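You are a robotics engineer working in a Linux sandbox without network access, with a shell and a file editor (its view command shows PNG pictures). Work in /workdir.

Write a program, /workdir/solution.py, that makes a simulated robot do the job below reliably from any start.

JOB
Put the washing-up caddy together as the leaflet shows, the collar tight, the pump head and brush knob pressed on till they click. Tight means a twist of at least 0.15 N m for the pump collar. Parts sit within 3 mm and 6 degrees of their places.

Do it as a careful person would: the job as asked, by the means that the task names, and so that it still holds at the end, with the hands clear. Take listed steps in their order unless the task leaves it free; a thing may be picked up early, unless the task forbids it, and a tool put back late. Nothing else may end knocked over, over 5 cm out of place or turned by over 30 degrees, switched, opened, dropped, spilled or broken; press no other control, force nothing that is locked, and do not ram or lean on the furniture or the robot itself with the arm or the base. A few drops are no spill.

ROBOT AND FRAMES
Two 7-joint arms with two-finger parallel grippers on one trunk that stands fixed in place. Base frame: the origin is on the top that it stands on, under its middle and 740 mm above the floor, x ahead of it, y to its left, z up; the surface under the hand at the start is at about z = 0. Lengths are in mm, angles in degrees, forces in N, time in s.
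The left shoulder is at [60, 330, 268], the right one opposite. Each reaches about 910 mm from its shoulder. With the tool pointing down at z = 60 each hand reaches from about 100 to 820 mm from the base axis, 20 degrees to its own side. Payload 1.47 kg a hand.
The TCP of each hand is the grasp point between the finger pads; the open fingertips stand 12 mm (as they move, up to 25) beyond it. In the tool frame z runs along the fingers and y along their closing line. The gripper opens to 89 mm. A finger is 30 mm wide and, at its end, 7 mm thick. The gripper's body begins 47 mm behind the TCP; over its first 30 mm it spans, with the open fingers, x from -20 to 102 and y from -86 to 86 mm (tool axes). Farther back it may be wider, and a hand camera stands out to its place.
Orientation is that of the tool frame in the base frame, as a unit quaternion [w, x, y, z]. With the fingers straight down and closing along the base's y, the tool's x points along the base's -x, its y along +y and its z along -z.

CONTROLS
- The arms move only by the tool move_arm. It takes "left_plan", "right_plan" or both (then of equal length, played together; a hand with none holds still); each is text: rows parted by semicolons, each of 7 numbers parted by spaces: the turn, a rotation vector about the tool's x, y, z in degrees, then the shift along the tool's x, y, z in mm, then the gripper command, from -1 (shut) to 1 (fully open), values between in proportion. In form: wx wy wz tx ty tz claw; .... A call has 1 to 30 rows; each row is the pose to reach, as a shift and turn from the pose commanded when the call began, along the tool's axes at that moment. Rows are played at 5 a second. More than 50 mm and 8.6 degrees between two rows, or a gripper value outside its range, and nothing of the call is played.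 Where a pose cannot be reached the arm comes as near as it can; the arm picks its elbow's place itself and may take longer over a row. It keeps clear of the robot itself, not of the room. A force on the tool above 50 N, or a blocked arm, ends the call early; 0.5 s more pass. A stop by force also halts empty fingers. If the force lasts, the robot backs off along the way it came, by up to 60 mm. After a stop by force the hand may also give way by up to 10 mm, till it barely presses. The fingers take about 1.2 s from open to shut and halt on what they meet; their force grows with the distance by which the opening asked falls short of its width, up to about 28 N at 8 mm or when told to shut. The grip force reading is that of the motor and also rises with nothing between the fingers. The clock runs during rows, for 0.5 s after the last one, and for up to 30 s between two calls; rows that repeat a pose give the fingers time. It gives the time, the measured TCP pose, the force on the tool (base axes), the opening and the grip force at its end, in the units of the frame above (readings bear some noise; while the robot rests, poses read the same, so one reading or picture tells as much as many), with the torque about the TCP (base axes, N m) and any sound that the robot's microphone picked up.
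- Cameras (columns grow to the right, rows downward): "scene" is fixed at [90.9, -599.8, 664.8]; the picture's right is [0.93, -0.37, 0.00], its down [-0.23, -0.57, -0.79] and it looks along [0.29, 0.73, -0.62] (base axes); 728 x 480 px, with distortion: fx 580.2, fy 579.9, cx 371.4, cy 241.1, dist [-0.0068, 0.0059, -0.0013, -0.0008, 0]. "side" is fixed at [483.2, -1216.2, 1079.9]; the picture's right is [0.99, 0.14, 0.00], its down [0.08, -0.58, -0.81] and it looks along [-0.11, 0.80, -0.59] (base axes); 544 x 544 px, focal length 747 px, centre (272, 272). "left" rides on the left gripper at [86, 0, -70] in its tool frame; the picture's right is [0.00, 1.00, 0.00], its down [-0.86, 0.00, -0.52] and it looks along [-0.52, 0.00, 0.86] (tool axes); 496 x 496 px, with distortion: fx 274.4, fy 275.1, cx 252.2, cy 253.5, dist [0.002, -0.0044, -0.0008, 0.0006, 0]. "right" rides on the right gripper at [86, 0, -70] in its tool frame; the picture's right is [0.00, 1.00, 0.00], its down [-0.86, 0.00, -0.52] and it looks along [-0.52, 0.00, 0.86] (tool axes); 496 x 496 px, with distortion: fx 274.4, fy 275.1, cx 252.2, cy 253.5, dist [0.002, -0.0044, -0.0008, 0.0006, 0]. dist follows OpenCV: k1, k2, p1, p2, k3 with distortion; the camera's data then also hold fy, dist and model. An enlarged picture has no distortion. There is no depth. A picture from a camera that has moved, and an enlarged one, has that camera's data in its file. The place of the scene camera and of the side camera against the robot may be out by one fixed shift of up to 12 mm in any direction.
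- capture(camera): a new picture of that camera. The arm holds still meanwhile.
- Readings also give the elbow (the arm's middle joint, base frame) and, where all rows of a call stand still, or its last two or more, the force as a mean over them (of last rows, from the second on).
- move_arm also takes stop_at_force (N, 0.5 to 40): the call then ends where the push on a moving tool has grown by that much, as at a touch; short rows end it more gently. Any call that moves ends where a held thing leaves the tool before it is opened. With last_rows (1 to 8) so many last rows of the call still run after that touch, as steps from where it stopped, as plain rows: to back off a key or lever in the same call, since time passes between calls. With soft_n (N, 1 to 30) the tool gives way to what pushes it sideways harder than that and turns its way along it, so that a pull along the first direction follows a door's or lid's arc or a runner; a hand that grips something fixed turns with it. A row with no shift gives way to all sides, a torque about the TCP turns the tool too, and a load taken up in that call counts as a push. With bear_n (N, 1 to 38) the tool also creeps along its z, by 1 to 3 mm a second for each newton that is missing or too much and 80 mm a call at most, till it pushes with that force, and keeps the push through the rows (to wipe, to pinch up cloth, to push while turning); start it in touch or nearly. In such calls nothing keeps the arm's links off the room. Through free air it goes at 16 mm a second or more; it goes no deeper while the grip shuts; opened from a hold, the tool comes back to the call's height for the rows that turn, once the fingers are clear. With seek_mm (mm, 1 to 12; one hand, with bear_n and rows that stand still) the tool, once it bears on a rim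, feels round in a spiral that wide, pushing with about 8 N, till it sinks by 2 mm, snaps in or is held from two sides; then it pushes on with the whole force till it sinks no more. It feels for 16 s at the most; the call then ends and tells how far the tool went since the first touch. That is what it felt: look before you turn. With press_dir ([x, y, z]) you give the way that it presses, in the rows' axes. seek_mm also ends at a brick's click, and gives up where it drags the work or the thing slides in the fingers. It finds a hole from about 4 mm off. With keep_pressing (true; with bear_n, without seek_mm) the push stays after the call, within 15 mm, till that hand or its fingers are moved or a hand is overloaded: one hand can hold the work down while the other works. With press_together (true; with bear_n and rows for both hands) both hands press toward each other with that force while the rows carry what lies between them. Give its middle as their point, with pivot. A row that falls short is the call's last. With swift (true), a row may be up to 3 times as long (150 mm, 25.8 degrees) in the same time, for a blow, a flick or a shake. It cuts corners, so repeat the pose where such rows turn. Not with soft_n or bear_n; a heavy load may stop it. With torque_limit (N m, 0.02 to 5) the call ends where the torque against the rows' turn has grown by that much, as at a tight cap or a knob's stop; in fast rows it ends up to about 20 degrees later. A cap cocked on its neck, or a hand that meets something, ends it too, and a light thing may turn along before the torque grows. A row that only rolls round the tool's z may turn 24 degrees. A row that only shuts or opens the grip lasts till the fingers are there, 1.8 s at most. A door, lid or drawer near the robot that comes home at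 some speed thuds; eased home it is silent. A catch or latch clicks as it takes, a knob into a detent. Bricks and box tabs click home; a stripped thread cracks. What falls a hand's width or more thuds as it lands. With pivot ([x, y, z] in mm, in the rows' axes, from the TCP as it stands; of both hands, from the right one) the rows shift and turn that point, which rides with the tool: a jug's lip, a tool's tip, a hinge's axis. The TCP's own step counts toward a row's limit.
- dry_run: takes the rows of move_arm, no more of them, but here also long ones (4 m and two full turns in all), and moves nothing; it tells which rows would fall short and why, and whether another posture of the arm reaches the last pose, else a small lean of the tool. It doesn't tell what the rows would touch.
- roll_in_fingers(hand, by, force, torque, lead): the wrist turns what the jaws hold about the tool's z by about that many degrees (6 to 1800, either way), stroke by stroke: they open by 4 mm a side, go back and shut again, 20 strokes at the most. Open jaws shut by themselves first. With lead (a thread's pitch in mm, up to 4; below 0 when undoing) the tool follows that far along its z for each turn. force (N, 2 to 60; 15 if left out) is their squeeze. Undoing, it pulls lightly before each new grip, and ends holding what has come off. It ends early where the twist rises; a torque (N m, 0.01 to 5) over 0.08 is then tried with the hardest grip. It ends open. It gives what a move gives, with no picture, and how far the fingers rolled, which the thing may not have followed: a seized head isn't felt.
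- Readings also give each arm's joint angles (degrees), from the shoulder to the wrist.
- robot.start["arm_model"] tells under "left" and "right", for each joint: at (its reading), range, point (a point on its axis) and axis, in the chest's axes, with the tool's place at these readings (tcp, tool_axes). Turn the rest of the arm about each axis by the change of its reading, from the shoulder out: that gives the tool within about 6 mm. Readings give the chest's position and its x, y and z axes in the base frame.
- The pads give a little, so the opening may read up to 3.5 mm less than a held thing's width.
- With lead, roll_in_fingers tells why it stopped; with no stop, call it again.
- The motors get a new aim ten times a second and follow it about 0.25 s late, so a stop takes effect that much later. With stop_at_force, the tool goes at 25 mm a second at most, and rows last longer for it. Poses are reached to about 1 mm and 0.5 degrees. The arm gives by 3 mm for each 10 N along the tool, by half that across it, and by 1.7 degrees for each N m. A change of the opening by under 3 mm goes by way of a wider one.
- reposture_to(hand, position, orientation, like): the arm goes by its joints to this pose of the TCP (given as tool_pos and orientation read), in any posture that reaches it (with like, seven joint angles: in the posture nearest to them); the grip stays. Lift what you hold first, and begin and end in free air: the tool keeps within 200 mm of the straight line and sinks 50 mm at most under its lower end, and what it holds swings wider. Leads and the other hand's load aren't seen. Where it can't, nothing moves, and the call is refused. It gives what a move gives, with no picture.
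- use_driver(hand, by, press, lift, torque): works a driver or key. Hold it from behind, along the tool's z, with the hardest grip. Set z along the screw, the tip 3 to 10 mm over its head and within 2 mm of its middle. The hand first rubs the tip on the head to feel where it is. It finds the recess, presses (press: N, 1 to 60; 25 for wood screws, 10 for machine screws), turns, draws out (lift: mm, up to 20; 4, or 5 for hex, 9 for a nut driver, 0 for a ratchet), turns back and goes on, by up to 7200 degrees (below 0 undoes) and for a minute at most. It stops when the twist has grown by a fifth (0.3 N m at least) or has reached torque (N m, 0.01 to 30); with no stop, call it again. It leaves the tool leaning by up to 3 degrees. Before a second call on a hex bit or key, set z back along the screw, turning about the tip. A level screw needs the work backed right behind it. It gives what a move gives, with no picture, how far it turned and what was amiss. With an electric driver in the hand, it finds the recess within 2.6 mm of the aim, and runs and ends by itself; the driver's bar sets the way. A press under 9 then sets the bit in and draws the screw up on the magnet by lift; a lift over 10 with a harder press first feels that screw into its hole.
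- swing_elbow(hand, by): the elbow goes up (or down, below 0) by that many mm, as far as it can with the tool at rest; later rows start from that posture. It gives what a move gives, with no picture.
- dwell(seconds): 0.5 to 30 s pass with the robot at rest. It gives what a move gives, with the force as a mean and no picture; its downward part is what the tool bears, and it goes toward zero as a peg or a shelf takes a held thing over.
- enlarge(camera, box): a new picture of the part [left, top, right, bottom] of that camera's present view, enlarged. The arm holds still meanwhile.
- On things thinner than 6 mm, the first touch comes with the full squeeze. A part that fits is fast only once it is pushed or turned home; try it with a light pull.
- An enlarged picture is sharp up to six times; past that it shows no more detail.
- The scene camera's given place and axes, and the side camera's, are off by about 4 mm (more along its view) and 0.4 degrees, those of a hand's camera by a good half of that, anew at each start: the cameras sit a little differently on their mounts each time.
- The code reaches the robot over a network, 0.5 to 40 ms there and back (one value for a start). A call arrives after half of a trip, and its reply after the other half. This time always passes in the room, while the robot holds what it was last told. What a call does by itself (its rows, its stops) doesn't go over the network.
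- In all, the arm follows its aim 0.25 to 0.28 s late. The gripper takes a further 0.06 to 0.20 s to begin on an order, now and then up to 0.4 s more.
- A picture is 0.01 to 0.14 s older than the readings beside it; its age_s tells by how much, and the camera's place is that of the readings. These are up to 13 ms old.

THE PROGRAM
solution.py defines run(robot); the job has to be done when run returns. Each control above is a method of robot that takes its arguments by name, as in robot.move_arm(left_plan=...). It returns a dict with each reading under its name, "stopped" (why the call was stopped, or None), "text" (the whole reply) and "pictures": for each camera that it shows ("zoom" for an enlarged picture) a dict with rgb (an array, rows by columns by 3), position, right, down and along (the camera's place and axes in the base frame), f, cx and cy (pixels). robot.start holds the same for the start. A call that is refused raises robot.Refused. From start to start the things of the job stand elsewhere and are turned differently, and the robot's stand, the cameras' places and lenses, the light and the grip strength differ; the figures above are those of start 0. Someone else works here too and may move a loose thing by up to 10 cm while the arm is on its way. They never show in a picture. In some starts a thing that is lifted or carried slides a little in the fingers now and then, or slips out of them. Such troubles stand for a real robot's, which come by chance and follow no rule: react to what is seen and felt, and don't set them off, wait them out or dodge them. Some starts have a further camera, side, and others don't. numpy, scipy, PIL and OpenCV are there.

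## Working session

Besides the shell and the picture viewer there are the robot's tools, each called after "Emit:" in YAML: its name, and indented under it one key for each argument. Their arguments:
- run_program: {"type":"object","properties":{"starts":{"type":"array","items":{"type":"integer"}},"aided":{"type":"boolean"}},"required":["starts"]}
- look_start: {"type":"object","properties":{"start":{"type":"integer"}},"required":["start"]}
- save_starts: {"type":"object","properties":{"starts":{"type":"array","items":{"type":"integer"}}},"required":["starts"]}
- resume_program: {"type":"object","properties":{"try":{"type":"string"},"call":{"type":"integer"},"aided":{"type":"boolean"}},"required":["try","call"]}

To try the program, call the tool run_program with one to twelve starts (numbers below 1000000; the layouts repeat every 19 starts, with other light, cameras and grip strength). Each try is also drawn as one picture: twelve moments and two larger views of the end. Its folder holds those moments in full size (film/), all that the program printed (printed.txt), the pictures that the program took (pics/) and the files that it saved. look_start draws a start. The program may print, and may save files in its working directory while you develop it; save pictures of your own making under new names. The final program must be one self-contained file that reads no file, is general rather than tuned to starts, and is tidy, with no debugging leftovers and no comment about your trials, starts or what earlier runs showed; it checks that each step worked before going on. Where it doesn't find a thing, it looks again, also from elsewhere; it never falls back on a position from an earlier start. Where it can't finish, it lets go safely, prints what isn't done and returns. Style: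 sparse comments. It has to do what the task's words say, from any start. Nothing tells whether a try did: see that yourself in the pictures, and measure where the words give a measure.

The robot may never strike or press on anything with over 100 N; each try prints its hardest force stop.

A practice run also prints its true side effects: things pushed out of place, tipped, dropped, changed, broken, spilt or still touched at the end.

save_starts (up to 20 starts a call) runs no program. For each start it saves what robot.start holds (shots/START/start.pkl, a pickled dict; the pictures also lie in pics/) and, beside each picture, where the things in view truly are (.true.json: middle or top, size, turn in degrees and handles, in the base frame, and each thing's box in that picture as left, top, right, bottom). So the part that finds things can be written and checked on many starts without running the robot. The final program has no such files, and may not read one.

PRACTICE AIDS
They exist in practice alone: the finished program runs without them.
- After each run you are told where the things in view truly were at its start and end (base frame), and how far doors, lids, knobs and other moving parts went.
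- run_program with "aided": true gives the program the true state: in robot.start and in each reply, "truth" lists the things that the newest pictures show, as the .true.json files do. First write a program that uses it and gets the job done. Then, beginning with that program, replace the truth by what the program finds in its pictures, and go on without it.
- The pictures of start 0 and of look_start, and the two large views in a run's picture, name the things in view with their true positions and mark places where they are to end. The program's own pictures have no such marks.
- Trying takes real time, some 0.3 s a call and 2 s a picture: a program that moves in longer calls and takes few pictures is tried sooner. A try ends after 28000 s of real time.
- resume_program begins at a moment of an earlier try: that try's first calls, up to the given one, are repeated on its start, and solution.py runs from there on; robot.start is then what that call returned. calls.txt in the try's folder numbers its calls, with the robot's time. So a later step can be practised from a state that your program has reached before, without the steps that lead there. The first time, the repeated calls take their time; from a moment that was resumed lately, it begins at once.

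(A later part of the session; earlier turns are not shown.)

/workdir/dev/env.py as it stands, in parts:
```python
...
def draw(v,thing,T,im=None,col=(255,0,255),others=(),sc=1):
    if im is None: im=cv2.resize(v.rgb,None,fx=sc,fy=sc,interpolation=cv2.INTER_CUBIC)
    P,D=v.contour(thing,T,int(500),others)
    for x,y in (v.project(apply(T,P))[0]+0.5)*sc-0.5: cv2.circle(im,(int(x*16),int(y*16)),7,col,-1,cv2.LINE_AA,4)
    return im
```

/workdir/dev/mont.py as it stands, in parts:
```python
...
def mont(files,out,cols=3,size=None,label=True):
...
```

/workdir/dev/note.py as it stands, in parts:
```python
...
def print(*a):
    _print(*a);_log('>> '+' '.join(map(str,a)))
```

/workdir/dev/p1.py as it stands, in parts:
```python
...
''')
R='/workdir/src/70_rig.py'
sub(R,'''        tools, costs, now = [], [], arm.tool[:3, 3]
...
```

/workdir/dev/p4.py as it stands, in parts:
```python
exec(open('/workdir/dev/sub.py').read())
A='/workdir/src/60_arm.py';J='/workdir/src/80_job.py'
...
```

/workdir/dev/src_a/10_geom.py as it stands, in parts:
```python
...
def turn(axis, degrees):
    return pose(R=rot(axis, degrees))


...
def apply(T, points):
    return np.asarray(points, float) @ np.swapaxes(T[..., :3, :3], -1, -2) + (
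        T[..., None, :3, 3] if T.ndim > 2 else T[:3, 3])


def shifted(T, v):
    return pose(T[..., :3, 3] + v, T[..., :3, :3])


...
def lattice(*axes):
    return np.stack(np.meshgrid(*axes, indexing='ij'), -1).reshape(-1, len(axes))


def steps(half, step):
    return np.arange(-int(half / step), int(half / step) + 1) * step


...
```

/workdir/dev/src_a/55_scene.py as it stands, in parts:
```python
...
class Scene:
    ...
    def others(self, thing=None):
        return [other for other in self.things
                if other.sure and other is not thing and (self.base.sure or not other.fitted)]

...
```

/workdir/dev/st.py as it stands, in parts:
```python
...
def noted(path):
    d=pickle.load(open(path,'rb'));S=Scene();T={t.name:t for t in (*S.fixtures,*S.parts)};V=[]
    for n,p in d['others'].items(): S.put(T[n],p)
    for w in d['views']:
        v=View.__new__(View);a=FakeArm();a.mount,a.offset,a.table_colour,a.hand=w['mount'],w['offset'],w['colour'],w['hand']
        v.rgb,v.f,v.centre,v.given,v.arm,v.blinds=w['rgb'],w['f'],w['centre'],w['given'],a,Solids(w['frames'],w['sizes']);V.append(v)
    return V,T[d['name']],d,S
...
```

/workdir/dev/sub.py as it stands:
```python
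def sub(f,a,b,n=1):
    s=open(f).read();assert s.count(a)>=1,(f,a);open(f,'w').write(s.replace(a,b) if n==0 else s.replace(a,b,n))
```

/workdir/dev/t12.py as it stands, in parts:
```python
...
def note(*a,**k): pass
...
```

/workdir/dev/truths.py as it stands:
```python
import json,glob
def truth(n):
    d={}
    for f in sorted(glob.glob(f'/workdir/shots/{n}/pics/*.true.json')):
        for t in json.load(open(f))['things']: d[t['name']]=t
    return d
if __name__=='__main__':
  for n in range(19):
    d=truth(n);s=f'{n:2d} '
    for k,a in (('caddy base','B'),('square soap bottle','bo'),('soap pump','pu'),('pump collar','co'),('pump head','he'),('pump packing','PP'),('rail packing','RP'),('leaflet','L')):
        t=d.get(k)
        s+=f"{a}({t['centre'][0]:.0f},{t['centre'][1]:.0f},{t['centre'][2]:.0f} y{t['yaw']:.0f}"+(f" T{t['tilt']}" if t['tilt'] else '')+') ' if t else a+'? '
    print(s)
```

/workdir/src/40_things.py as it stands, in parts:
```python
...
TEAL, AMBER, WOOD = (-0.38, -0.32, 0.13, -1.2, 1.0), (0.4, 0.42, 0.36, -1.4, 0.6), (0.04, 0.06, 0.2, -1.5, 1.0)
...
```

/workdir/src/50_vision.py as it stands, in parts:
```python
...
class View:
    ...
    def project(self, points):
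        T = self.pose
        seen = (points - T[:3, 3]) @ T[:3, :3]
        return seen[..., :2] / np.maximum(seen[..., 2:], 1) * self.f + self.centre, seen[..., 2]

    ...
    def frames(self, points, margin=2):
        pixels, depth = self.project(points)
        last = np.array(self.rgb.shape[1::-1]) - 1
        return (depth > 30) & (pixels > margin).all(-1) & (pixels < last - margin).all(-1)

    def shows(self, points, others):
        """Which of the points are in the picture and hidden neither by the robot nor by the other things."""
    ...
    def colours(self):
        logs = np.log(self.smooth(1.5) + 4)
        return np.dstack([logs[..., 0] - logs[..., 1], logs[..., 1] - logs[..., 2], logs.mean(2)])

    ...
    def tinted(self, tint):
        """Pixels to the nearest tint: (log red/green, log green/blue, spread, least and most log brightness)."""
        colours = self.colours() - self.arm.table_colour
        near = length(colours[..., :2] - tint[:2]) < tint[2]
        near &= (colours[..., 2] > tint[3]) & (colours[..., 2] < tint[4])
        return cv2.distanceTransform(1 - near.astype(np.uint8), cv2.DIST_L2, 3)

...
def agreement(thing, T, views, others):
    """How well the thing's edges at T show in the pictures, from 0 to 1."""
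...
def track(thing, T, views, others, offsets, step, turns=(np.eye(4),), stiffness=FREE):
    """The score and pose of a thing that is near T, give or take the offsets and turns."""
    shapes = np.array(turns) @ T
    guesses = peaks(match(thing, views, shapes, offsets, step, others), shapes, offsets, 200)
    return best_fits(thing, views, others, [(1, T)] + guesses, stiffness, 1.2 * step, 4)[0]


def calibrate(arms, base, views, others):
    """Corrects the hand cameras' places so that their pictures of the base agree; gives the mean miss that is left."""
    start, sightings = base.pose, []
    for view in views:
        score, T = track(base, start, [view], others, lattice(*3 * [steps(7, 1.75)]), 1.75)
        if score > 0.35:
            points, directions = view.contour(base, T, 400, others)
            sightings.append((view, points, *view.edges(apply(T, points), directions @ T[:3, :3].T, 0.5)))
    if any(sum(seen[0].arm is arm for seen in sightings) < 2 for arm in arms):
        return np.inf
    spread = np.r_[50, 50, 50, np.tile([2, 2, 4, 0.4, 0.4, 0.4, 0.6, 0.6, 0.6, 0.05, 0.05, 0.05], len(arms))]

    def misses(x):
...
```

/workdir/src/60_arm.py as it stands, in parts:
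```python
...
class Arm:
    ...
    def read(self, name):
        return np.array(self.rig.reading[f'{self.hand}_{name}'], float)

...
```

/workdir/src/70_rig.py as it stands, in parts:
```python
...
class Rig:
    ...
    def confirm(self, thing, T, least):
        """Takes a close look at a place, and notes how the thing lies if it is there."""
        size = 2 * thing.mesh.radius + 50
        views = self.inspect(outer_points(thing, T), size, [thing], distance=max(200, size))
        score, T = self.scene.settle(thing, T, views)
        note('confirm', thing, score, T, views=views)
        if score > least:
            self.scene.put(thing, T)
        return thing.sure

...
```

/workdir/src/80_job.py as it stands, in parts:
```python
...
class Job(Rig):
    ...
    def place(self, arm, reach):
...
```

```bash
cd /workdir && cat src/80_job.py
```

```text
# ---------------------------------------------------------------- the job

TIGHT = 0.25
PECKS = np.vstack([np.zeros((2, 3)), rot(Z, np.arange(6) * 137) @ X * np.linspace(0.7, 1.5, 6)[:, None]])


class Job(Rig):
    def planner(self, part):
        return Planner(self, part, self.scene.seat(part) @ part.twins)

    @staticmethod
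    def come_near(reach):
        """Brings a hand to the start of its straight way in."""
        arm = reach.arm
        arm.other.park()
        if not arm.part:
            arm.grip(reach.opening)
        if not arm.travel(reach.posture, reach.before):
            arm.shun(reach.posture)
            raise Trouble(f'the {arm.hand} arm finds no way to its work')

    def close_on(self, reach, T):
        """Brings the open fingers round the part, which is at T, and shuts them."""
        arm, tool = reach.arm, T @ reach.grasp.tool
        try:
            arm.go(backed(tool, 32), 12)
            arm.feel_to(tool, 4)
        except Trouble:
            arm.shun(reach.posture)
            raise
        arm.grip(0)
        if abs(arm.width - reach.grasp.width) > min(4, reach.grasp.width / 3 + 0.5):
            arm.grip(reach.opening)
            raise Trouble('the fingers did not close on the part')

    def take(self, part, reach):
        """Takes hold of a part that lies still, after a last look at it."""
        arm, planned = reach.arm, part.pose
        self.come_near(reach)
        view = arm.picture(part.middle, 2 * part.mesh.radius + 30)
        offsets = lattice(steps(5, 1.25), steps(5, 1.25), [0])
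        score, T = track(part, planned, [view], self.scene.others(part), offsets, 1.25,
                         about(part.middle, rot(Z, steps(6, 3))), RESTING)
        note('take', part, score, T, views=[view])
        part.sure = False
        if score < SEEN:
            raise Trouble(f'the {part.name} is not where it was')
        part.pose = part.nearest_twin(T, planned)
        off, turned = gap(part.pose @ reach.grasp.tool, planned @ reach.grasp.tool)
        if off > 3 + min(self.setbacks, 3) or turned > 5:
            part.sure = True
            raise Trouble(f'the {part.name} lies differently')
        self.close_on(reach, part.pose)

    def pick(self, part):
        planner = self.planner(part)
        reach = planner.first()
        if not reach:
            return self.sweep(part, *planner.sweep())
        note('pick', part, reach.grasp.cost, reach.before, reach=reach)
        self.take(part, reach)
        arm = reach.arm
        arm.hold(part, reach.grasp)
        arm.go(way_out(arm.load(), shifted(arm.aim, 40 * Z), planner.things + planner.cloths), 6)

    def sweep(self, part, reach, run):
        """Pushes a part that the fingers cannot get round to where there is more room."""
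        if not reach:
            part.sure = False
            raise Trouble(f'there is no way to grasp the {part.name}')
        note('sweep', part, heading(run), reach.before, reach=reach)
        self.take(part, reach)
        reach.arm.move(shifted(reach.arm.aim, run), 3, stop_at_force=5)
        reach.arm.go(backed(reach.arm.aim, STANDOFF), 10)

    def measure_grasp(self, arm, views):
        """Finds how the part sits in the fingers now."""
        part, tool, others = arm.part, arm.tool, self.scene.others()
        expected, pads = tool @ arm.grasp, apply(tool, (tip_reach(arm.width) - 8) * Z)
        stiffness = FREE.copy()
        stiffness[3:, 3:] += 400 * part.flat * (np.eye(3) - np.outer(tool[:3, 1], tool[:3, 1]))
        spins = steps(20 * (part.period == 360), 5)
        for slide, step, swings, rolls in ((3, 1.0, steps(6, 3), [0]),
                                           (16, 2.0, steps(42, 6), steps(20 * (not part.flat), 10))):
            turns = about(pads, (rot(tool[:3, 1], swings)[:, None] @ rot(tool[:3, 2], rolls)).reshape(-1, 3, 3))
            if step < 2:
                turns = (turns[:, None] @ expected @ turn(Z, spins) @ inv(expected)).reshape(-1, 4, 4)
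            offsets = lattice(steps(slide, step), steps(2, step), steps(slide, step)) @ tool[:3, :3].T
            score, T = track(part, expected, views, others, offsets, step, turns, stiffness)
            if score > PLAIN:
                break
        note('in hand', part, score, T, views=views, was=expected)
        if score > SEEN:
            arm.grasp = inv(tool) @ part.nearest_twin(T, expected)
        return score > SEEN

    def hand_over(self, giver):
        part, taker = giver.part, giver.other
        taker.park()
        posture, reach = self.planner(part).meeting(giver, giver.held)
        if not reach or not giver.travel(posture):
            return False
        note('hand over', part, reach.grasp.cost, reach.before, reach=reach)
        planned = giver.grasp
        self.come_near(reach)
        middle = apply(giver.tool @ planned, part.mesh.middle)
        if not self.measure_grasp(giver, [arm.picture(middle, 2 * part.mesh.radius + 40) for arm in self.arms]):
            return False
        off, turned = gap(planned @ reach.grasp.tool, giver.grasp @ reach.grasp.tool)
        if off > 3 or turned > 4:
            raise Trouble(f'the {part.name} has shifted in the fingers')
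        self.close_on(reach, giver.tool @ giver.grasp)
        giver.let_go(min(giver.held_width + 14, 89))
        taker.hold(part, reach.grasp)
        giver.go(backed(giver.aim, 60), 8)
        return True

    def put_down(self, arm):
        """Lays what the hand holds on a free spot of the table."""
        part = arm.part
        taken = self.scene.solids() + self.scene.cloths + STAND + arm.column + arm.other.column
        spots = lattice(np.arange(180, 500, 30), steps(480, 30), [0])
        room = drum(1, 1, 100).at(pose(spots)).clearance(taken, part.mesh.radius + 40)
        spots = spots[np.argsort(0.05 * length(spots - [300, 200 * arm.side, 0]) - room)[:8]]
        depth = max(tip_reach(arm.width), apply(arm.grasp, part.mesh.vertices)[:, 2].max())
        tool = shifted(pose(R=DOWN), (depth + 5) * Z - DOWN @ apply(arm.grasp, part.mesh.middle) * [1, 1, 0])
        goals = pose(spots[:, None], rot(Z, np.arange(0, 360, 45))).reshape(-1, 4, 4) @ tool @ arm.grasp
        goals = goals[part.solids.at(goals).clearance(taken) > 8]
        reach = Planner(self, part, goals).placing(arm, arm.held)
        if not reach:
            raise Trouble(f'there is no room to put the {part.name} down')
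        self.come_near(reach)
        arm.press(shifted(reach.grasp.tool, -12 * Z), 5, 4)
        arm.let_go(min(arm.held_width + 20, 89))
        arm.go(backed(arm.aim, STANDOFF), 10)

    def watch(self, arm, part, lift):
        """Pictures from both hands of a part that is that far over its seat, and of what is under it."""
        middle = apply(self.scene.seat(part), (part.entry + lift) / 2 * Z)
        size = max(2 * part.mesh.radius + 40, part.entry + lift + 50, 110 * (part.parent is self.scene.base))
        return [each.picture(middle + 0.3 * part.mesh.middle[2] * Z, size) for each in (arm, arm.other)]

    def aim(self, arm):
        """Measures the part in the hand and what it goes into; gives the tool's pose with the part in its seat."""
        part, scene = arm.part, self.scene
        parent, views = part.parent, self.watch(arm, part, part.entry + HOVER)
        # Close up, a pocket shows little of where the base stands along its length.
        wide = [each.picture(parent.middle, 2 * parent.mesh.radius + 20) for each in self.arms if parent is scene.base]
        part.pose, part.sure = arm.tool @ arm.grasp, True
        score, T = track(parent, parent.pose, views + wide, scene.others(parent),
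                         lattice(steps(4, 1), steps(4, 1), [0]), 1.0, stiffness=RESTING + np.diag([0, 0, 0, 0, 0, 60]))
        note('parent', parent, score, T, views=views + wide, was=parent.pose)
        part.sure = False
        jumped = parent is scene.base and gap(T, parent.pose)[0] > 3
        self.doubts = 0 if score > SEEN and not jumped else self.doubts + 1
        if self.doubts:
            if self.doubts % 2 or parent is scene.base:
                scene.base.sure = False
            else:
                self.verify(parent)
            raise Trouble(f'the {parent.name} is not where it was')
        scene.put(parent, parent.nearest_twin(T, parent.pose))
        if self.measure_grasp(arm, views):
            return part.nearest_twin(scene.seat(part), arm.tool @ arm.grasp) @ inv(arm.grasp)
        return None

    @staticmethod
    def insert(arm, tool):
        """Lowers the held part into its seat and pushes it home. Tells whether it went in."""
        part = arm.part

        def short():
            return arm.tool[2, 3] - tool[2, 3]

        arm.feel_to(shifted(tool, (part.entry + 5) * Z), 4)
        for count, spot in enumerate(shifted(tool, PECKS)):
            if count:
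                arm.move(shifted(spot, (short() + (1 if part.clicks else 3)) * Z), 2)
            arm.press(shifted(spot, -4 * Z), 2, 4)
            note('lowered', part, short(), arm.tool, was=tool)
            stuck = not part.fast if part.clicks else 1 < short() < part.snug - 2
            if stuck and part.push:
                arm.push(short(), part.push)
                note('pushed', part, short(), arm.tool, was=tool)
            if part.fast or short() < part.snug / 2:
                return True
        return False

    def oversee(self, arm, tool):
        """Brings the free hand's camera to where it sees the held part over its seat."""
        part, helper, seat = arm.part, arm.other, self.scene.seat(arm.part)
        points = np.vstack([outer_points(part, shifted(seat, lift * Z)) for lift in (part.entry, part.entry + HOVER)])
        points = points[points[:, 2] < seat[2, 3] + part.entry + HOVER + 25]
        work = (tool, backed(tool, STANDOFF), shifted(arm.tool, 60 * Z))
        spare = joined(arm.body(arm.chain.follow(arm.joints, T)) for T in work).grown(8)
        # A thin plate is measured badly from square on, and from straight across the other camera.
        eye, thin = apply(arm.tool, CAMERA[:3, 3]), arm.held_width < 4
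        poor = thin * [heading(seat[:3, 3] - eye), *heading(seat[:3, 0]) + np.arange(0, 360, 90)]
        helper.grip(89)
        if not self.look(helper, points, [part.parent], [eye], elevation=33, spare=spare, poor=poor):
            helper.park()

    def place(self, arm, reach):
        part, tool = arm.part, reach.grasp.tool
        self.come_near(reach)
        for attempt in range(3):
            arm.feel_to(shifted(tool, (part.entry + HOVER) * Z), 6)
            if attempt == 0:
                self.oversee(arm, tool)
            planned, tool = tool, self.aim(arm)
            if tool is None:
                self.withdraw(arm)
                return self.put_down(arm)
            if np.greater(gap(tool, planned), (4, 4)).any():
                return self.withdraw(arm)
            if self.insert(arm, tool):
                arm.let_go(reach.opening)
                arm.go(backed(arm.aim, STANDOFF), 8)
                self.verify(part, self.watch(arm, part, 0))
                return self.verify(part) if self.need(part) == self.pick else None
        self.withdraw(arm)
        self.put_down(arm)
        raise Trouble(f'the {part.name} does not go in')

    def verify(self, part, views=None):
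        """Notes how a part lies in its seat."""
        part.fitted = part.sure = False
        size = 2 * part.mesh.radius + 40
        if not views:
            views = self.inspect(outer_points(part, part.pose), size, [part], elevation=40, distance=max(200, size))
        score, T = self.scene.on_seat(part, views)
        if SEEN < score < PLAIN:
            score, T = self.scene.settle(part, T, views)
        note('verify', part, score, T, views=views, was=self.scene.seat(part))
        if score < SEEN:
            raise Trouble(f'the {part.name} is not in its seat')
        self.scene.put(part, T)

    def take_from_above(self, part):
        """Grips a seated part about its axis, to turn it."""
        upright = next(grasp for grasp in grasps(part) if grasp.tool[2, 2] < -0.999 and length(grasp.tool[:2, 3]) < 0.1
                       and grasp.tool[2, 3] - tip_reach(grasp.width) > 2.5)
        part.pose = pose(part.pose[:3, 3], rot(Z, heading(part.pose[:3, 0])))
        reaches = self.planner(part).picks(upright)
        if not reaches:
            raise Trouble(f'neither hand reaches the {part.name}')
        self.take(part, reaches[0])
        return reaches[0].arm

    def leave(self, arm, part):
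        arm.grip(part.holds[0][0] + 20)
        arm.go(backed(arm.aim, STANDOFF), 10)
        self.verify(part)

    def tighten(self, collar):
        arm = self.take_from_above(collar)
        start = arm.tool[2, 3]
        for _ in range(3):
            reply = arm.call(None, 'roll_in_fingers', hand=arm.hand, by=720, force=15, torque=TIGHT, lead=3)
            note('rolled', collar, start - arm.tool[2, 3], arm.tool, text=reply['stopped'])
            if reply['stopped']:
                break
        collar.pose = shifted(collar.pose, (arm.tool[2, 3] - start) * Z)
        collar.fast = 'torque' in str(reply['stopped'])
        self.leave(arm, collar)

    def press_home(self, part):
        """Turns a part that is on its stem the right way, and presses it down."""
        arm = self.take_from_above(part)
        _, over, _, askew = self.misfit(part)
        if abs(askew) > 2:
            change = about(part.pose[:3, 3], rot(Z, np.clip(-askew, -60, 60)))
            arm.move(change @ arm.aim, 6, torque_limit=0.3)
            note('turned', part, askew, arm.tool, text=str(self.reading['stopped']) + str(arm.read('torque')))
        if over > 1 or not part.fast:
            arm.push(over, 30)
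            note('pushed', part, over, arm.tool)
        part.fast = True
        self.leave(arm, part)

    def withdraw(self, arm):
        obstacles = self.obstacles(arm)
        if arm.load().at(arm.tool).clearance(obstacles) < MARGIN:
            ways = (Z,) if arm.part else (-arm.tool[:3, 2], Z)
            arm.move(way_out(arm.load(), arm.tool, obstacles, ways), 8)

    def misfit(self, part):
        """How far a part is beside and over its place, how far it leans, and how far it is turned."""
        seat = self.scene.seat(part)
        T = part.nearest_twin(part.pose, seat)
        off = inv(seat) @ T
        return length(off[:2, 3]), off[2, 3] + part.thread, angle(off[:3, 2], Z), heading(off[:3, 0])

    def carry(self, arm):
        reach = arm.firm and self.planner(arm.part).placing(arm, arm.held)
        if reach:
            self.place(arm, reach)
        elif not self.hand_over(arm):
            self.withdraw(arm.other)
            self.put_down(arm)

    def need(self, part):
        """The step that a part needs next if no hand holds it."""
        beside, over, lean, askew = self.misfit(part)
        on = beside < 7 and lean < 6 and over < 2.4 + part.thread + part.clicks * part.entry
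        if on and part.thread and not (part.fast and over < 2.4):
            return self.tighten
        if on and part.clicks and not (part.fast and over < 1.8 and abs(askew) < 4):
            return self.press_home
        return self.scene.fit if on and abs(askew) < 5 else self.pick

    def advance(self):
        """Does the next thing that brings the first unfitted part toward its seat."""
        scene = self.scene
        part = next(part for part in scene.parts if not part.fitted)
        holder = next((arm for arm in self.arms if arm.part), None)
        held = holder and holder.part
        missing = [thing for thing in (scene.base, *scene.parts) if not thing.sure and thing is not held]
        if missing:
            self.locate(missing[0])
        elif part is held:
            self.carry(holder)
        elif held and self.need(part) != scene.fit:
            self.put_down(holder)
        else:
            self.need(part)(part)

    def persist(self, action, done, tries):
        self.setbacks = 0
        for _ in range(tries):
            if done():
                return True
            try:
                action()
            except (Trouble, self.robot.Refused) as trouble:
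                print(f'Trying again: {trouble}')
                self.setbacks += 1
                self.recover()
        return done()

    def recover(self):
        for arm in sorted(2 * self.arms, key=lambda arm: arm.part is not None):
            try:
                self.withdraw(arm)
            except (Trouble, self.robot.Refused) as trouble:
                print(f'While drawing back: {trouble}')

    def fit(self, part):
        return self.persist(self.advance, lambda: part.fitted, 24)

    def assemble(self):
        """Fits the parts in their order, and sees at the end that those pressed on have stayed on."""
        parts = self.scene.parts
        if self.persist(self.take_stock, lambda: parts[-1].sure, 3) and all(map(self.fit, parts)):
            for part in parts:
                if part.clicks:
                    self.persist(lambda: self.verify(part), lambda: False, 1)
                    self.fit(part)

    def finish(self):
        self.recover()
        for thing in self.scene.things:
            thing.sure = thing.pose is not None and all(arm.part is not thing for arm in self.arms)
        for arm in self.arms:
            self.persist(lambda: self.put_down(arm), lambda: not arm.part, 2)
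        for arm in self.arms:
            self.persist(arm.park, lambda: arm.parked, 2)


def run(robot):
    job = Job(robot)
    try:
        job.assemble()
    except Exception as reason:
        print(f'Stopping: {reason!r}')
    job.finish()
    missing = [part.name for part in job.scene.parts if not part.fitted]
    print(f'Not done: {", ".join(missing)}' if missing else 'The caddy is put together.')
```

```bash
cd /workdir && cat dev/st.py dev/env.py dev/t11.py dev/t62.py; grep -n "knob" runs/031_start15/notes.txt runs/032_start42/notes.txt | head -30
```

```text
# offline access to saved states: job=state('runs/.../s123.pkl'); views,d=noted('runs/.../n12.pkl')
exec(open('/workdir/dev/env.py').read())
for f in sorted(glob.glob('/workdir/src/[6-9]*.py')): exec(compile(open(f).read(),f,'exec'))
exec(open('/workdir/dev/note.py').read().split('_init,_call,')[0])
def note(*a,**k): pass
def state(path):
    st=pickle.load(open(path,'rb'))
    class R: start=st['start']
    job=Job(R);_load(job,st);return job
def setq(job,a,q):
    T=a.chain.forward(q);job.reading=dict(job.reading);job.reading[a.hand+'_joint angles']=q;job.reading[a.hand+'_tool_pos']=T[:3,3];job.reading[a.hand+'_orientation']=np.roll(Rotation.from_matrix(T[:3,:3]).as_quat(),1)
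def noted(path):
    d=pickle.load(open(path,'rb'));S=Scene();T={t.name:t for t in (*S.fixtures,*S.parts)};V=[]
    for n,p in d['others'].items(): S.put(T[n],p)
    for w in d['views']:
        v=View.__new__(View);a=FakeArm();a.mount,a.offset,a.table_colour,a.hand=w['mount'],w['offset'],w['colour'],w['hand']
        v.rgb,v.f,v.centre,v.given,v.arm,v.blinds=w['rgb'],w['f'],w['centre'],w['given'],a,Solids(w['frames'],w['sizes']);V.append(v)
    return V,T[d['name']],d,S
def show(r): return f'{r.arm.hand[0]} w{r.grasp.width} o{r.opening:.0f} g{r.grasp.cost:.0f} c{r.cost:.0f} z{r.before[:3,2]} q{r.posture.round()}' if r else None
if __name__=='__main__' and len(sys.argv)>2 and sys.argv[0].endswith('st.py'):
    run_=(glob.glob(f'/workdir/runs/{sys.argv[1]}')+glob.glob(f'/workdir/runs/{sys.argv[1]}*'))[0];ims=[]
    for k in sys.argv[2:]:
        V,th,d,S=noted(f'{run_}/n{k}.pkl')
        ims+=[draw(v,th,d['T'],others=S.others(th)) if d['T'] is not None else v.rgb for v in V]
    mont(ims,'/workdir/v/n.png',min(4,len(ims)),400 if len(ims)>2 else None)
import sys,json,glob,pickle,time,os
sys.path.insert(0,'/workdir')
for f in sorted(glob.glob('/workdir/src/[1-5]*.py')): exec(compile(open(f).read(),f,'exec'))
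from mont import mont
exec(open('/workdir/dev/truths.py').read().split("if __name__")[0])
np.set_printoptions(precision=2,suppress=True,linewidth=170)
NAMES={'base':'caddy base','leaflet':'leaflet','pump packing':'pump packing','rail packing':'rail packing','bottle':'square soap bottle','pump':'soap pump','collar':'pump collar','pump head':'pump head','grate':'sponge grate','brush head':'brush head','knob':'brush knob','rail':'cloth rail'}
class FakeArm:
    def __init__(s): s.mount=np.eye(4);s.offset=np.eye(4);s.table_colour=None
def survey(n):
    LOG,start=pickle.load(open(f'/workdir/runs/016_start{n}/log.pkl','rb'))
    arms={h:FakeArm() for h in HANDS}
    V=[View(l['pic'],arms[l['hand']],joined((drum(64,0,14)+drum(50,0,300)).at(pose([60,y,0])) for y in(330,-330))) for l in LOG]
    for h,a in arms.items(): a.table_colour=np.median(np.concatenate([v.colours()[::8,::8].reshape(-1,3) for v in V if v.arm is a]),0)
    return V
def draw(v,thing,T,im=None,col=(255,0,255),others=(),sc=1):
    if im is None: im=cv2.resize(v.rgb,None,fx=sc,fy=sc,interpolation=cv2.INTER_CUBIC)
    P,D=v.contour(thing,T,int(500),others)
    for x,y in (v.project(apply(T,P))[0]+0.5)*sc-0.5: cv2.circle(im,(int(x*16),int(y*16)),7,col,-1,cv2.LINE_AA,4)
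    return im
exec(open('/workdir/dev/env.py').read())
for n in map(int,sys.argv[1:]):
    V=survey(n);t=truth(n%19);S=Scene();print('start',n)
    P={p.name:p for p in S.parts}
    for th in [*S.fixtures]+[P[k] for k in('pump','bottle','grate','brush head','knob','rail','collar','pump head')]:
        t0=time.time();area=TABLE
        if th is S.leaflet: area=np.array([[450,-300],[700,300]])
        if th.name in('grate','brush head','knob','rail'): c=S.packings[1].pose[:2,3];area=np.array([c-130,c+130])
        fits=S.scan(th,V,area)
        if not fits: print(th.name,'none');continue
        th.pose=fits[0][1];th.sure=True
        if th is S.base: A=[V[0].arm,V[6].arm];print('cal',calibrate(A,th,V,[]),[np.r_[a.mount[:3,3],rotvec(a.mount[:3,:3]),a.offset[:3,3]] for a in A])
        tr=t.get(NAMES[th.name])
        far=[s for s,T in fits if np.linalg.norm(apply(T,th.mesh.middle)-th.middle)>15]
        if not tr or fits[0][0]<.6 or max(far+[0])>fits[0][0]-.2 or length(th.middle-tr['centre'])>2.5: print(f"  {th.name:13s} {time.time()-t0:4.1f}s sc {fits[0][0]:.2f} next {fits[1][0] if len(fits)>1 else 0:.2f} far {max(far+[0]):.2f}",th.middle-tr['centre'] if tr else None,'yaw %.0f/%.0f tilt %.0f/%.0f'%(heading(th.pose[:3,0]),tr['yaw'],angle(th.pose[:3,2],Z),tr['tilt']) if tr else '')
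    S.find_cloths(V)
    ims=[]
    for v in V:
        im=None
        for th in S.others(): im=draw(v,th,th.pose,im,others=S.others(th))
        ims.append(im)
    mont(ims,f'/workdir/v/f{n}.png',4)
exec(open('/workdir/dev/st.py').read())
rows=pickle.load(open('/tmp/knob.pkl','rb'));C=[];low=[]
for k,p,out in rows:
    if k=='false': continue
    V,th,d,S=noted(p)
    for v in V:
        px=v.project(apply(d['T'],th.mesh.middle)[None])[0][0].round().astype(int).clip(8,480)
        C.append(np.median((v.colours()-v.arm.table_colour)[px[1]-8:px[1]+8,px[0]-8:px[0]+8].reshape(-1,3),0))
    s=tint_share(WOOD,V,apply(d['T'],th.mesh.middle)[None],7,S.others(th))[0]
    if s<.9: low.append((k,p,s))
    View.smooth.cache_clear();View.tinted.cache_clear()
print((100*np.percentile(C,[0,1,5,50,95,99,100],axis=0)).round(),low)
runs/031_start15/notes.txt:12:#11 c51 236s search knob 0.51 [ 318.3 -254.8   24. ] z[  0   0 100] x-2
runs/031_start15/notes.txt:71:#68 c255 1084s pick knob 0.00 [ 318.3 -254.8  130.8] z[   0    0 -100] x-2 right w36 tilt0 c24
runs/031_start15/notes.txt:72:#69 c261 1094s take knob 0.54 [ 318.2 -255.4   24. ] z[  0   0 100] x-9
runs/031_start15/notes.txt:74:#71 c276 1126s in hand knob 0.56 d[-0.7  0.7  0.4] r[ 3.1  1.9 -0. ]
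runs/031_start15/notes.txt:75:#72 c278 1132s lowered knob 1.23 d[-0.1  0.7  1.2] r[0.3 0.2 0. ] heard: snap
runs/031_start15/notes.txt:76:#73 c282 1139s verify knob 0.60 d[ 0.1 -1.4  0. ] r[0.5 0.3 0. ]
runs/031_start15/notes.txt:84:#81 c321 1227s verify knob 0.54 d[ 0.4 -2.5 -0.8] r[0.1 0.2 0. ]
runs/032_start42/notes.txt:12:#11 c52 230s search knob 0.60 [ 391.  -280.2   24. ] z[  0   0 100] x3
runs/032_start42/notes.txt:71:#64 c280 935s pick knob 0.00 [ 391.  -280.2  130.8] z[   0    0 -100] x3 right w36 tilt0 c27
runs/032_start42/notes.txt:72:#65 c290 954s take knob 0.49 [ 391.1 -280.5   24. ] z[  0   0 100] x4
runs/032_start42/notes.txt:73:FORCED DROP knob at [328.7 -62.4 129.2]
runs/032_start42/notes.txt:74:>> Trying again: the knob slipped out of the fingers
runs/032_start42/notes.txt:75:#66 c301 973s search knob 0.27 [286.5  -1.   39.1] z[-100    7    0] x37
runs/032_start42/notes.txt:76:#67 c310 993s confirm knob 0.30 [270.9 -20.   34.3] z[ 3 89 46] x-90
runs/032_start42/notes.txt:77:#68 c310 998s search knob 0.35 [222.   22.3  40.6] z[ 99 -10  13] x168
runs/032_start42/notes.txt:78:#69 c316 1013s confirm knob 0.26 [239.8  11.3  34.7] z[-1 61 80] x-92
runs/032_start42/notes.txt:79:#70 c358 1120s search knob 0.50 [170.8 -95.9  -0. ] z[  0   0 100] x-1
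runs/032_start42/notes.txt:80:#71 c364 1169s confirm knob 0.49 [170.1 -96.2  -0. ] z[  0   0 100] x1
runs/032_start42/notes.txt:81:#72 c364 1169s pick knob 0.00 [170.1 -96.2 106.8] z[   0    0 -100] x151 right w36 tilt0 c31
runs/032_start42/notes.txt:82:#73 c367 1176s take knob 0.54 [170.5 -95.8  -0. ] z[  0   0 100] x1
runs/032_start42/notes.txt:84:#75 c379 1203s in hand knob 0.61 d[-0.1  0.1 -0.5] r[-0.9 -0.3  0. ]
runs/032_start42/notes.txt:85:#76 c381 1211s lowered knob 0.47 d[-0.4 -0.5  0.5] r[-0.1 -0.3 -0. ] heard: snap
runs/032_start42/notes.txt:86:#77 c385 1217s verify knob 0.64 d[-0.4 -0.1 -0.1] r[-0.5  0.1 -0. ]
runs/032_start42/notes.txt:101:#90 c439 1384s verify knob 0.53 d[-0.2  0.3  0. ] r[ 0.3 -0.1  0. ]
```

```bash
cd /workdir && cat > dev/t63.py <<'E'
exec(open('/workdir/dev/st.py').read())
ims=[]
for p in ('runs/031_start15/n69.pkl','runs/032_start42/n65.pkl','runs/032_start42/n73.pkl'):
    V,th,d,S=noted(p)
    for v in V:
        m=apply(d['T'],th.mesh.middle)[None]
        px=v.project(m)[0][0].round().astype(int).clip(8,480)
        print(p,px,np.median((v.colours()-v.arm.table_colour)[px[1]-8:px[1]+8,px[0]-8:px[0]+8].reshape(-1,3),0),v.tinted(WOOD)[px[1],px[0]],v.shows(m,S.others(th)),v.frames(m),[o.name for o in S.others(th)])
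        ims.append(draw(v,th,d['T'],others=S.others(th)))
mont(ims,'/workdir/v/n.png',3,None)
E
python dev/t63.py
```

```text
runs/031_start15/n69.pkl [251 236] [-0.2 -0.3  0.2] 3.82 [False] [ True] ['base', 'leaflet', 'pump packing', 'rail packing', 'bottle', 'pump', 'collar', 'pump head', 'grate', 'brush head', 'rail']
runs/032_start42/n65.pkl [255 225] [-0.   0.1 -0.2] 0.0 [False] [ True] ['base', 'leaflet', 'pump packing', 'rail packing', 'bottle', 'pump', 'collar', 'pump head', 'grate', 'brush head', 'rail']
runs/032_start42/n73.pkl [255 229] [0.  0.  0.2] 0.0 [ True] [ True] ['base', 'leaflet', 'pump packing', 'rail packing', 'bottle', 'pump', 'collar', 'pump head', 'grate', 'brush head', 'rail']
```

View /workdir/v/n.png

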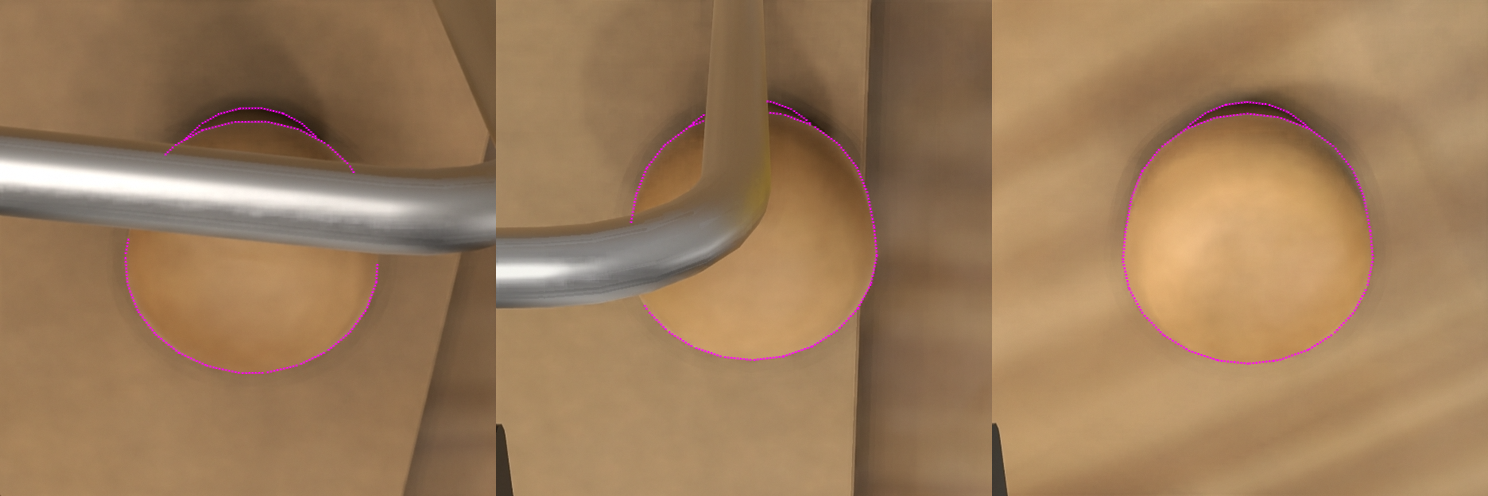

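```bash
cd /workdir && head -14 runs/044_start112/notes.txt; cat > dev/t64.py <<'E'
exec(open('/workdir/dev/st.py').read())
for k in (2,4,6,8):
    V,th,d,S=noted(f'runs/044_start112/n{k}.pkl')
    if th is not S.base: print(k,th.name);continue
    O=S.others(th);off=lattice(*3*[steps(7,1.75)])
    for name,T in (('as found',d['T']),('flipped',d['T']@turn(Z,180)),('shift30',shifted(d['T'],[30,20,0])),('far',shifted(d['T'],[0,120,0]))):
        print(k,name,round(agreement(th,T,V,O),2),[round(track(th,T,[v],O,off,1.75)[0],2) for v in V])
E
time python dev/t64.py
```

```text
#0 c31 73s search leaflet 0.69 [616.7  31.    0. ] z[  0   0 100] x-91
#1 c31 74s search base 0.47 [243.9 -25.3   0. ] z[  0   0 100] x4
#2 c37 92s confirm base 0.39 [240.9 -24.2  -0. ] z[  0   0 100] x4
#3 c80 168s search base 0.61 [239.2 -28.7  -0. ] z[  0   0 100] x4
#4 c87 193s confirm base 0.45 [239.  -23.8  -0. ] z[  0   0 100] x4
#5 c114 254s search base 0.44 [243.8 -25.6   0. ] z[  0   0 100] x4
#6 c120 279s confirm base 0.39 [239.7 -26.1  -0. ] z[  0   0 100] x3
#7 c163 346s search base 0.62 [238.9 -28.8  -0. ] z[  0   0 100] x4
#8 c170 368s confirm base 0.46 [238.6 -24.   -0. ] z[  0   0 100] x4
#9 c192 420s calibrated base 0.14 [240. -27.  -0.] z[  0   0 100] x4[array([ 1.6, -0.3, -6.9,  0.1,  0.2,  1.5]), array([-0.8,  0.1, -2.1, -2.6, -2. , -0.3])]
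#10 c192 443s search pump packing 0.65 [335.8 285.2  -0. ] z[  0   0 100] x-93
#11 c192 454s search rail packing 0.68 [ 363.4 -231.3   -0. ] z[  0   0 100] x90
#12 c192 466s search bottle 0.71 [443.2 156.3   0. ] z[  0   0 100] x55
#13 c192 473s search pump 0.30 [243.6  24.1   2.6] z[-99  -8  10] x4
2 as found 0.39 [np.float64(0.64), np.float64(0.69)]
2 flipped 0.13 [np.float64(0.36), np.float64(0.3)]
2 shift30 -0.04 [np.float64(0.08), np.float64(0.02)]
2 far 0.0 [np.float64(0.04), np.float64(0.04)]
4 as found 0.45 [np.float64(0.66), np.float64(0.63)]
4 flipped 0.18 [np.float64(0.31), np.float64(0.31)]
4 shift30 0.0 [np.float64(0.03), np.float64(0.07)]
4 far 0.08 [np.float64(0.14), np.float64(0.05)]
6 as found 0.39 [np.float64(0.63), np.float64(0.69)]
6 flipped 0.19 [np.float64(0.38), np.float64(0.31)]
6 shift30 -0.01 [np.float64(0.08), np.float64(0.04)]
6 far 0.02 [np.float64(0.04), np.float64(0.13)]
8 as found 0.46 [np.float64(0.66), np.float64(0.62)]
8 flipped 0.18 [np.float64(0.31), np.float64(0.33)]
8 shift30 0.01 [np.float64(0.01), np.float64(0.06)]
8 far 0.08 [np.float64(0.14), np.float64(0.04)]
real	0m3.400s
user	0m3.366s
sys	0m0.118s
```

```bash
cd /workdir && sed -n 14,40p runs/044_start112/notes.txt; cat > /tmp/e.py <<'E'
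exec(open('dev/sub.py').read())
sub('src/50_vision.py','''def calibrate(arms, base, views, others):''','''def sighting(thing, T, view, others):
    """The score and pose of a thing near T in one picture, whose camera may sit some way off its given place."""
    return track(thing, T, [view], others, lattice(*3 * [steps(7, 1.75)]), 1.75)


def calibrate(arms, base, views, others):''')
sub('src/50_vision.py','''track(base, start, [view], others, lattice(*3 * [steps(7, 1.75)]), 1.75)''','''sighting(base, start, view, others)''')
sub('src/70_rig.py','''        note('confirm', thing''','''        if views and thing is self.scene.base and not self.calibrated:
            score = np.mean([sighting(thing, T, view, self.scene.others(thing))[0] for view in views])
        note('confirm', thing''')
E
cat dev/sub.py; python /tmp/e.py; git diff 2>/dev/null | head -5; diff -r dev/src_a src | grep -c '^>'
```

```text
#13 c192 473s search pump 0.30 [243.6  24.1   2.6] z[-99  -8  10] x4
#14 c202 522s confirm pump 0.12 [225.3  28.4  37.6] z[-98 -16  10] x9
#15 c202 522s search pump 0.27 [229.9 -82.4  37.6] z[-100    1   10] x-0
#16 c211 555s confirm pump 0.12 [227.7 -83.2  32.1] z[-98   6  19] x-15
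#17 c211 611s search pump 0.38 [231.6 148.3 105.2] z[  0 -28 -96] x-84
#18 c220 656s confirm pump 0.20 [225.9 138.5 107. ] z[  7 -16 -98] x-87
#19 c262 733s search pump 0.69 [387.9 242.1  18. ] z[  0   0 100] x-0
#20 c269 766s confirm pump 0.59 [388.1 241.9  18. ] z[  0   0 100] x-3
#21 c269 776s search collar 0.75 [437.7 233.4  14. ] z[  0   0 100] x0
#22 c269 799s search pump head 0.68 [231.6 124.4   0. ] z[  0   0 100] x138
#23 c269 804s search grate 0.73 [ 298.7 -231.3   24. ] z[  0   0 100] x90
#24 c269 812s search brush head 0.54 [ 378.  -191.1   24. ] z[  0   0 100] x1
#25 c269 823s search knob 0.52 [ 394.  -275.2   24. ] z[  0   0 100] x2
#26 c269 827s search rail 0.71 [ 443.3 -231.1    4. ] z[  0   0 100] x0
#27 c269 828s pick bottle 0.08 [443.2 156.3 147.9] z[   0    0 -100] x-125 left w51.4 tilt0 c16
#28 c272 849s take bottle 0.70 [443.3 156.2   0. ] z[  0   0 100] x55
#29 c286 877s parent base 0.61 d[ 0.1 -0.3  0. ] r[-0.  0. -0.]
#30 c286 878s in hand bottle 0.76 d[-0.3 -1.5  0.6] r[0.2 0.  0. ]
#31 c288 884s lowered bottle 0.70 d[ 0.4 -0.4  0.7] r[0.2 0.  0.2] 
#32 c292 894s verify bottle 0.76 d[ 0.6 -0.1  0.4] r[-0.   0.   0.3]
#33 c292 894s pick pump 1.60 [388.1 241.9 202.9] z[   0    0 -100] x-93 left w12.1 tilt0 c26
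#34 c298 905s take pump 0.59 [387.9 241.4  18. ] z[  0   0 100] x-0
#35 c309 928s parent bottle 0.69 d[-0.2  0.3 -0. ] r[-0. -0. -0.]
#36 c309 929s in hand pump 0.38 d[-0.5  0.4 -0.2] r[-0.   0.3  0. ]
#37 c311 939s lowered pump -0.10 d[-0.3 -0.7 -0.1] r[ 0.   0.2 -0. ] 
#38 c315 950s verify pump 0.65 d[-0.8 -0.7 -0.6] r[-0.1  0.3 -0. ]
#39 c315 951s pick collar 4.80 [437.7 233.4 110. ] z[   0    0 -100] x-15 left w32.2 tilt0 c29
def sub(f,a,b,n=1):
    s=open(f).read();assert s.count(a)>=1,(f,a);open(f,'w').write(s.replace(a,b) if n==0 else s.replace(a,b,n))
39
```

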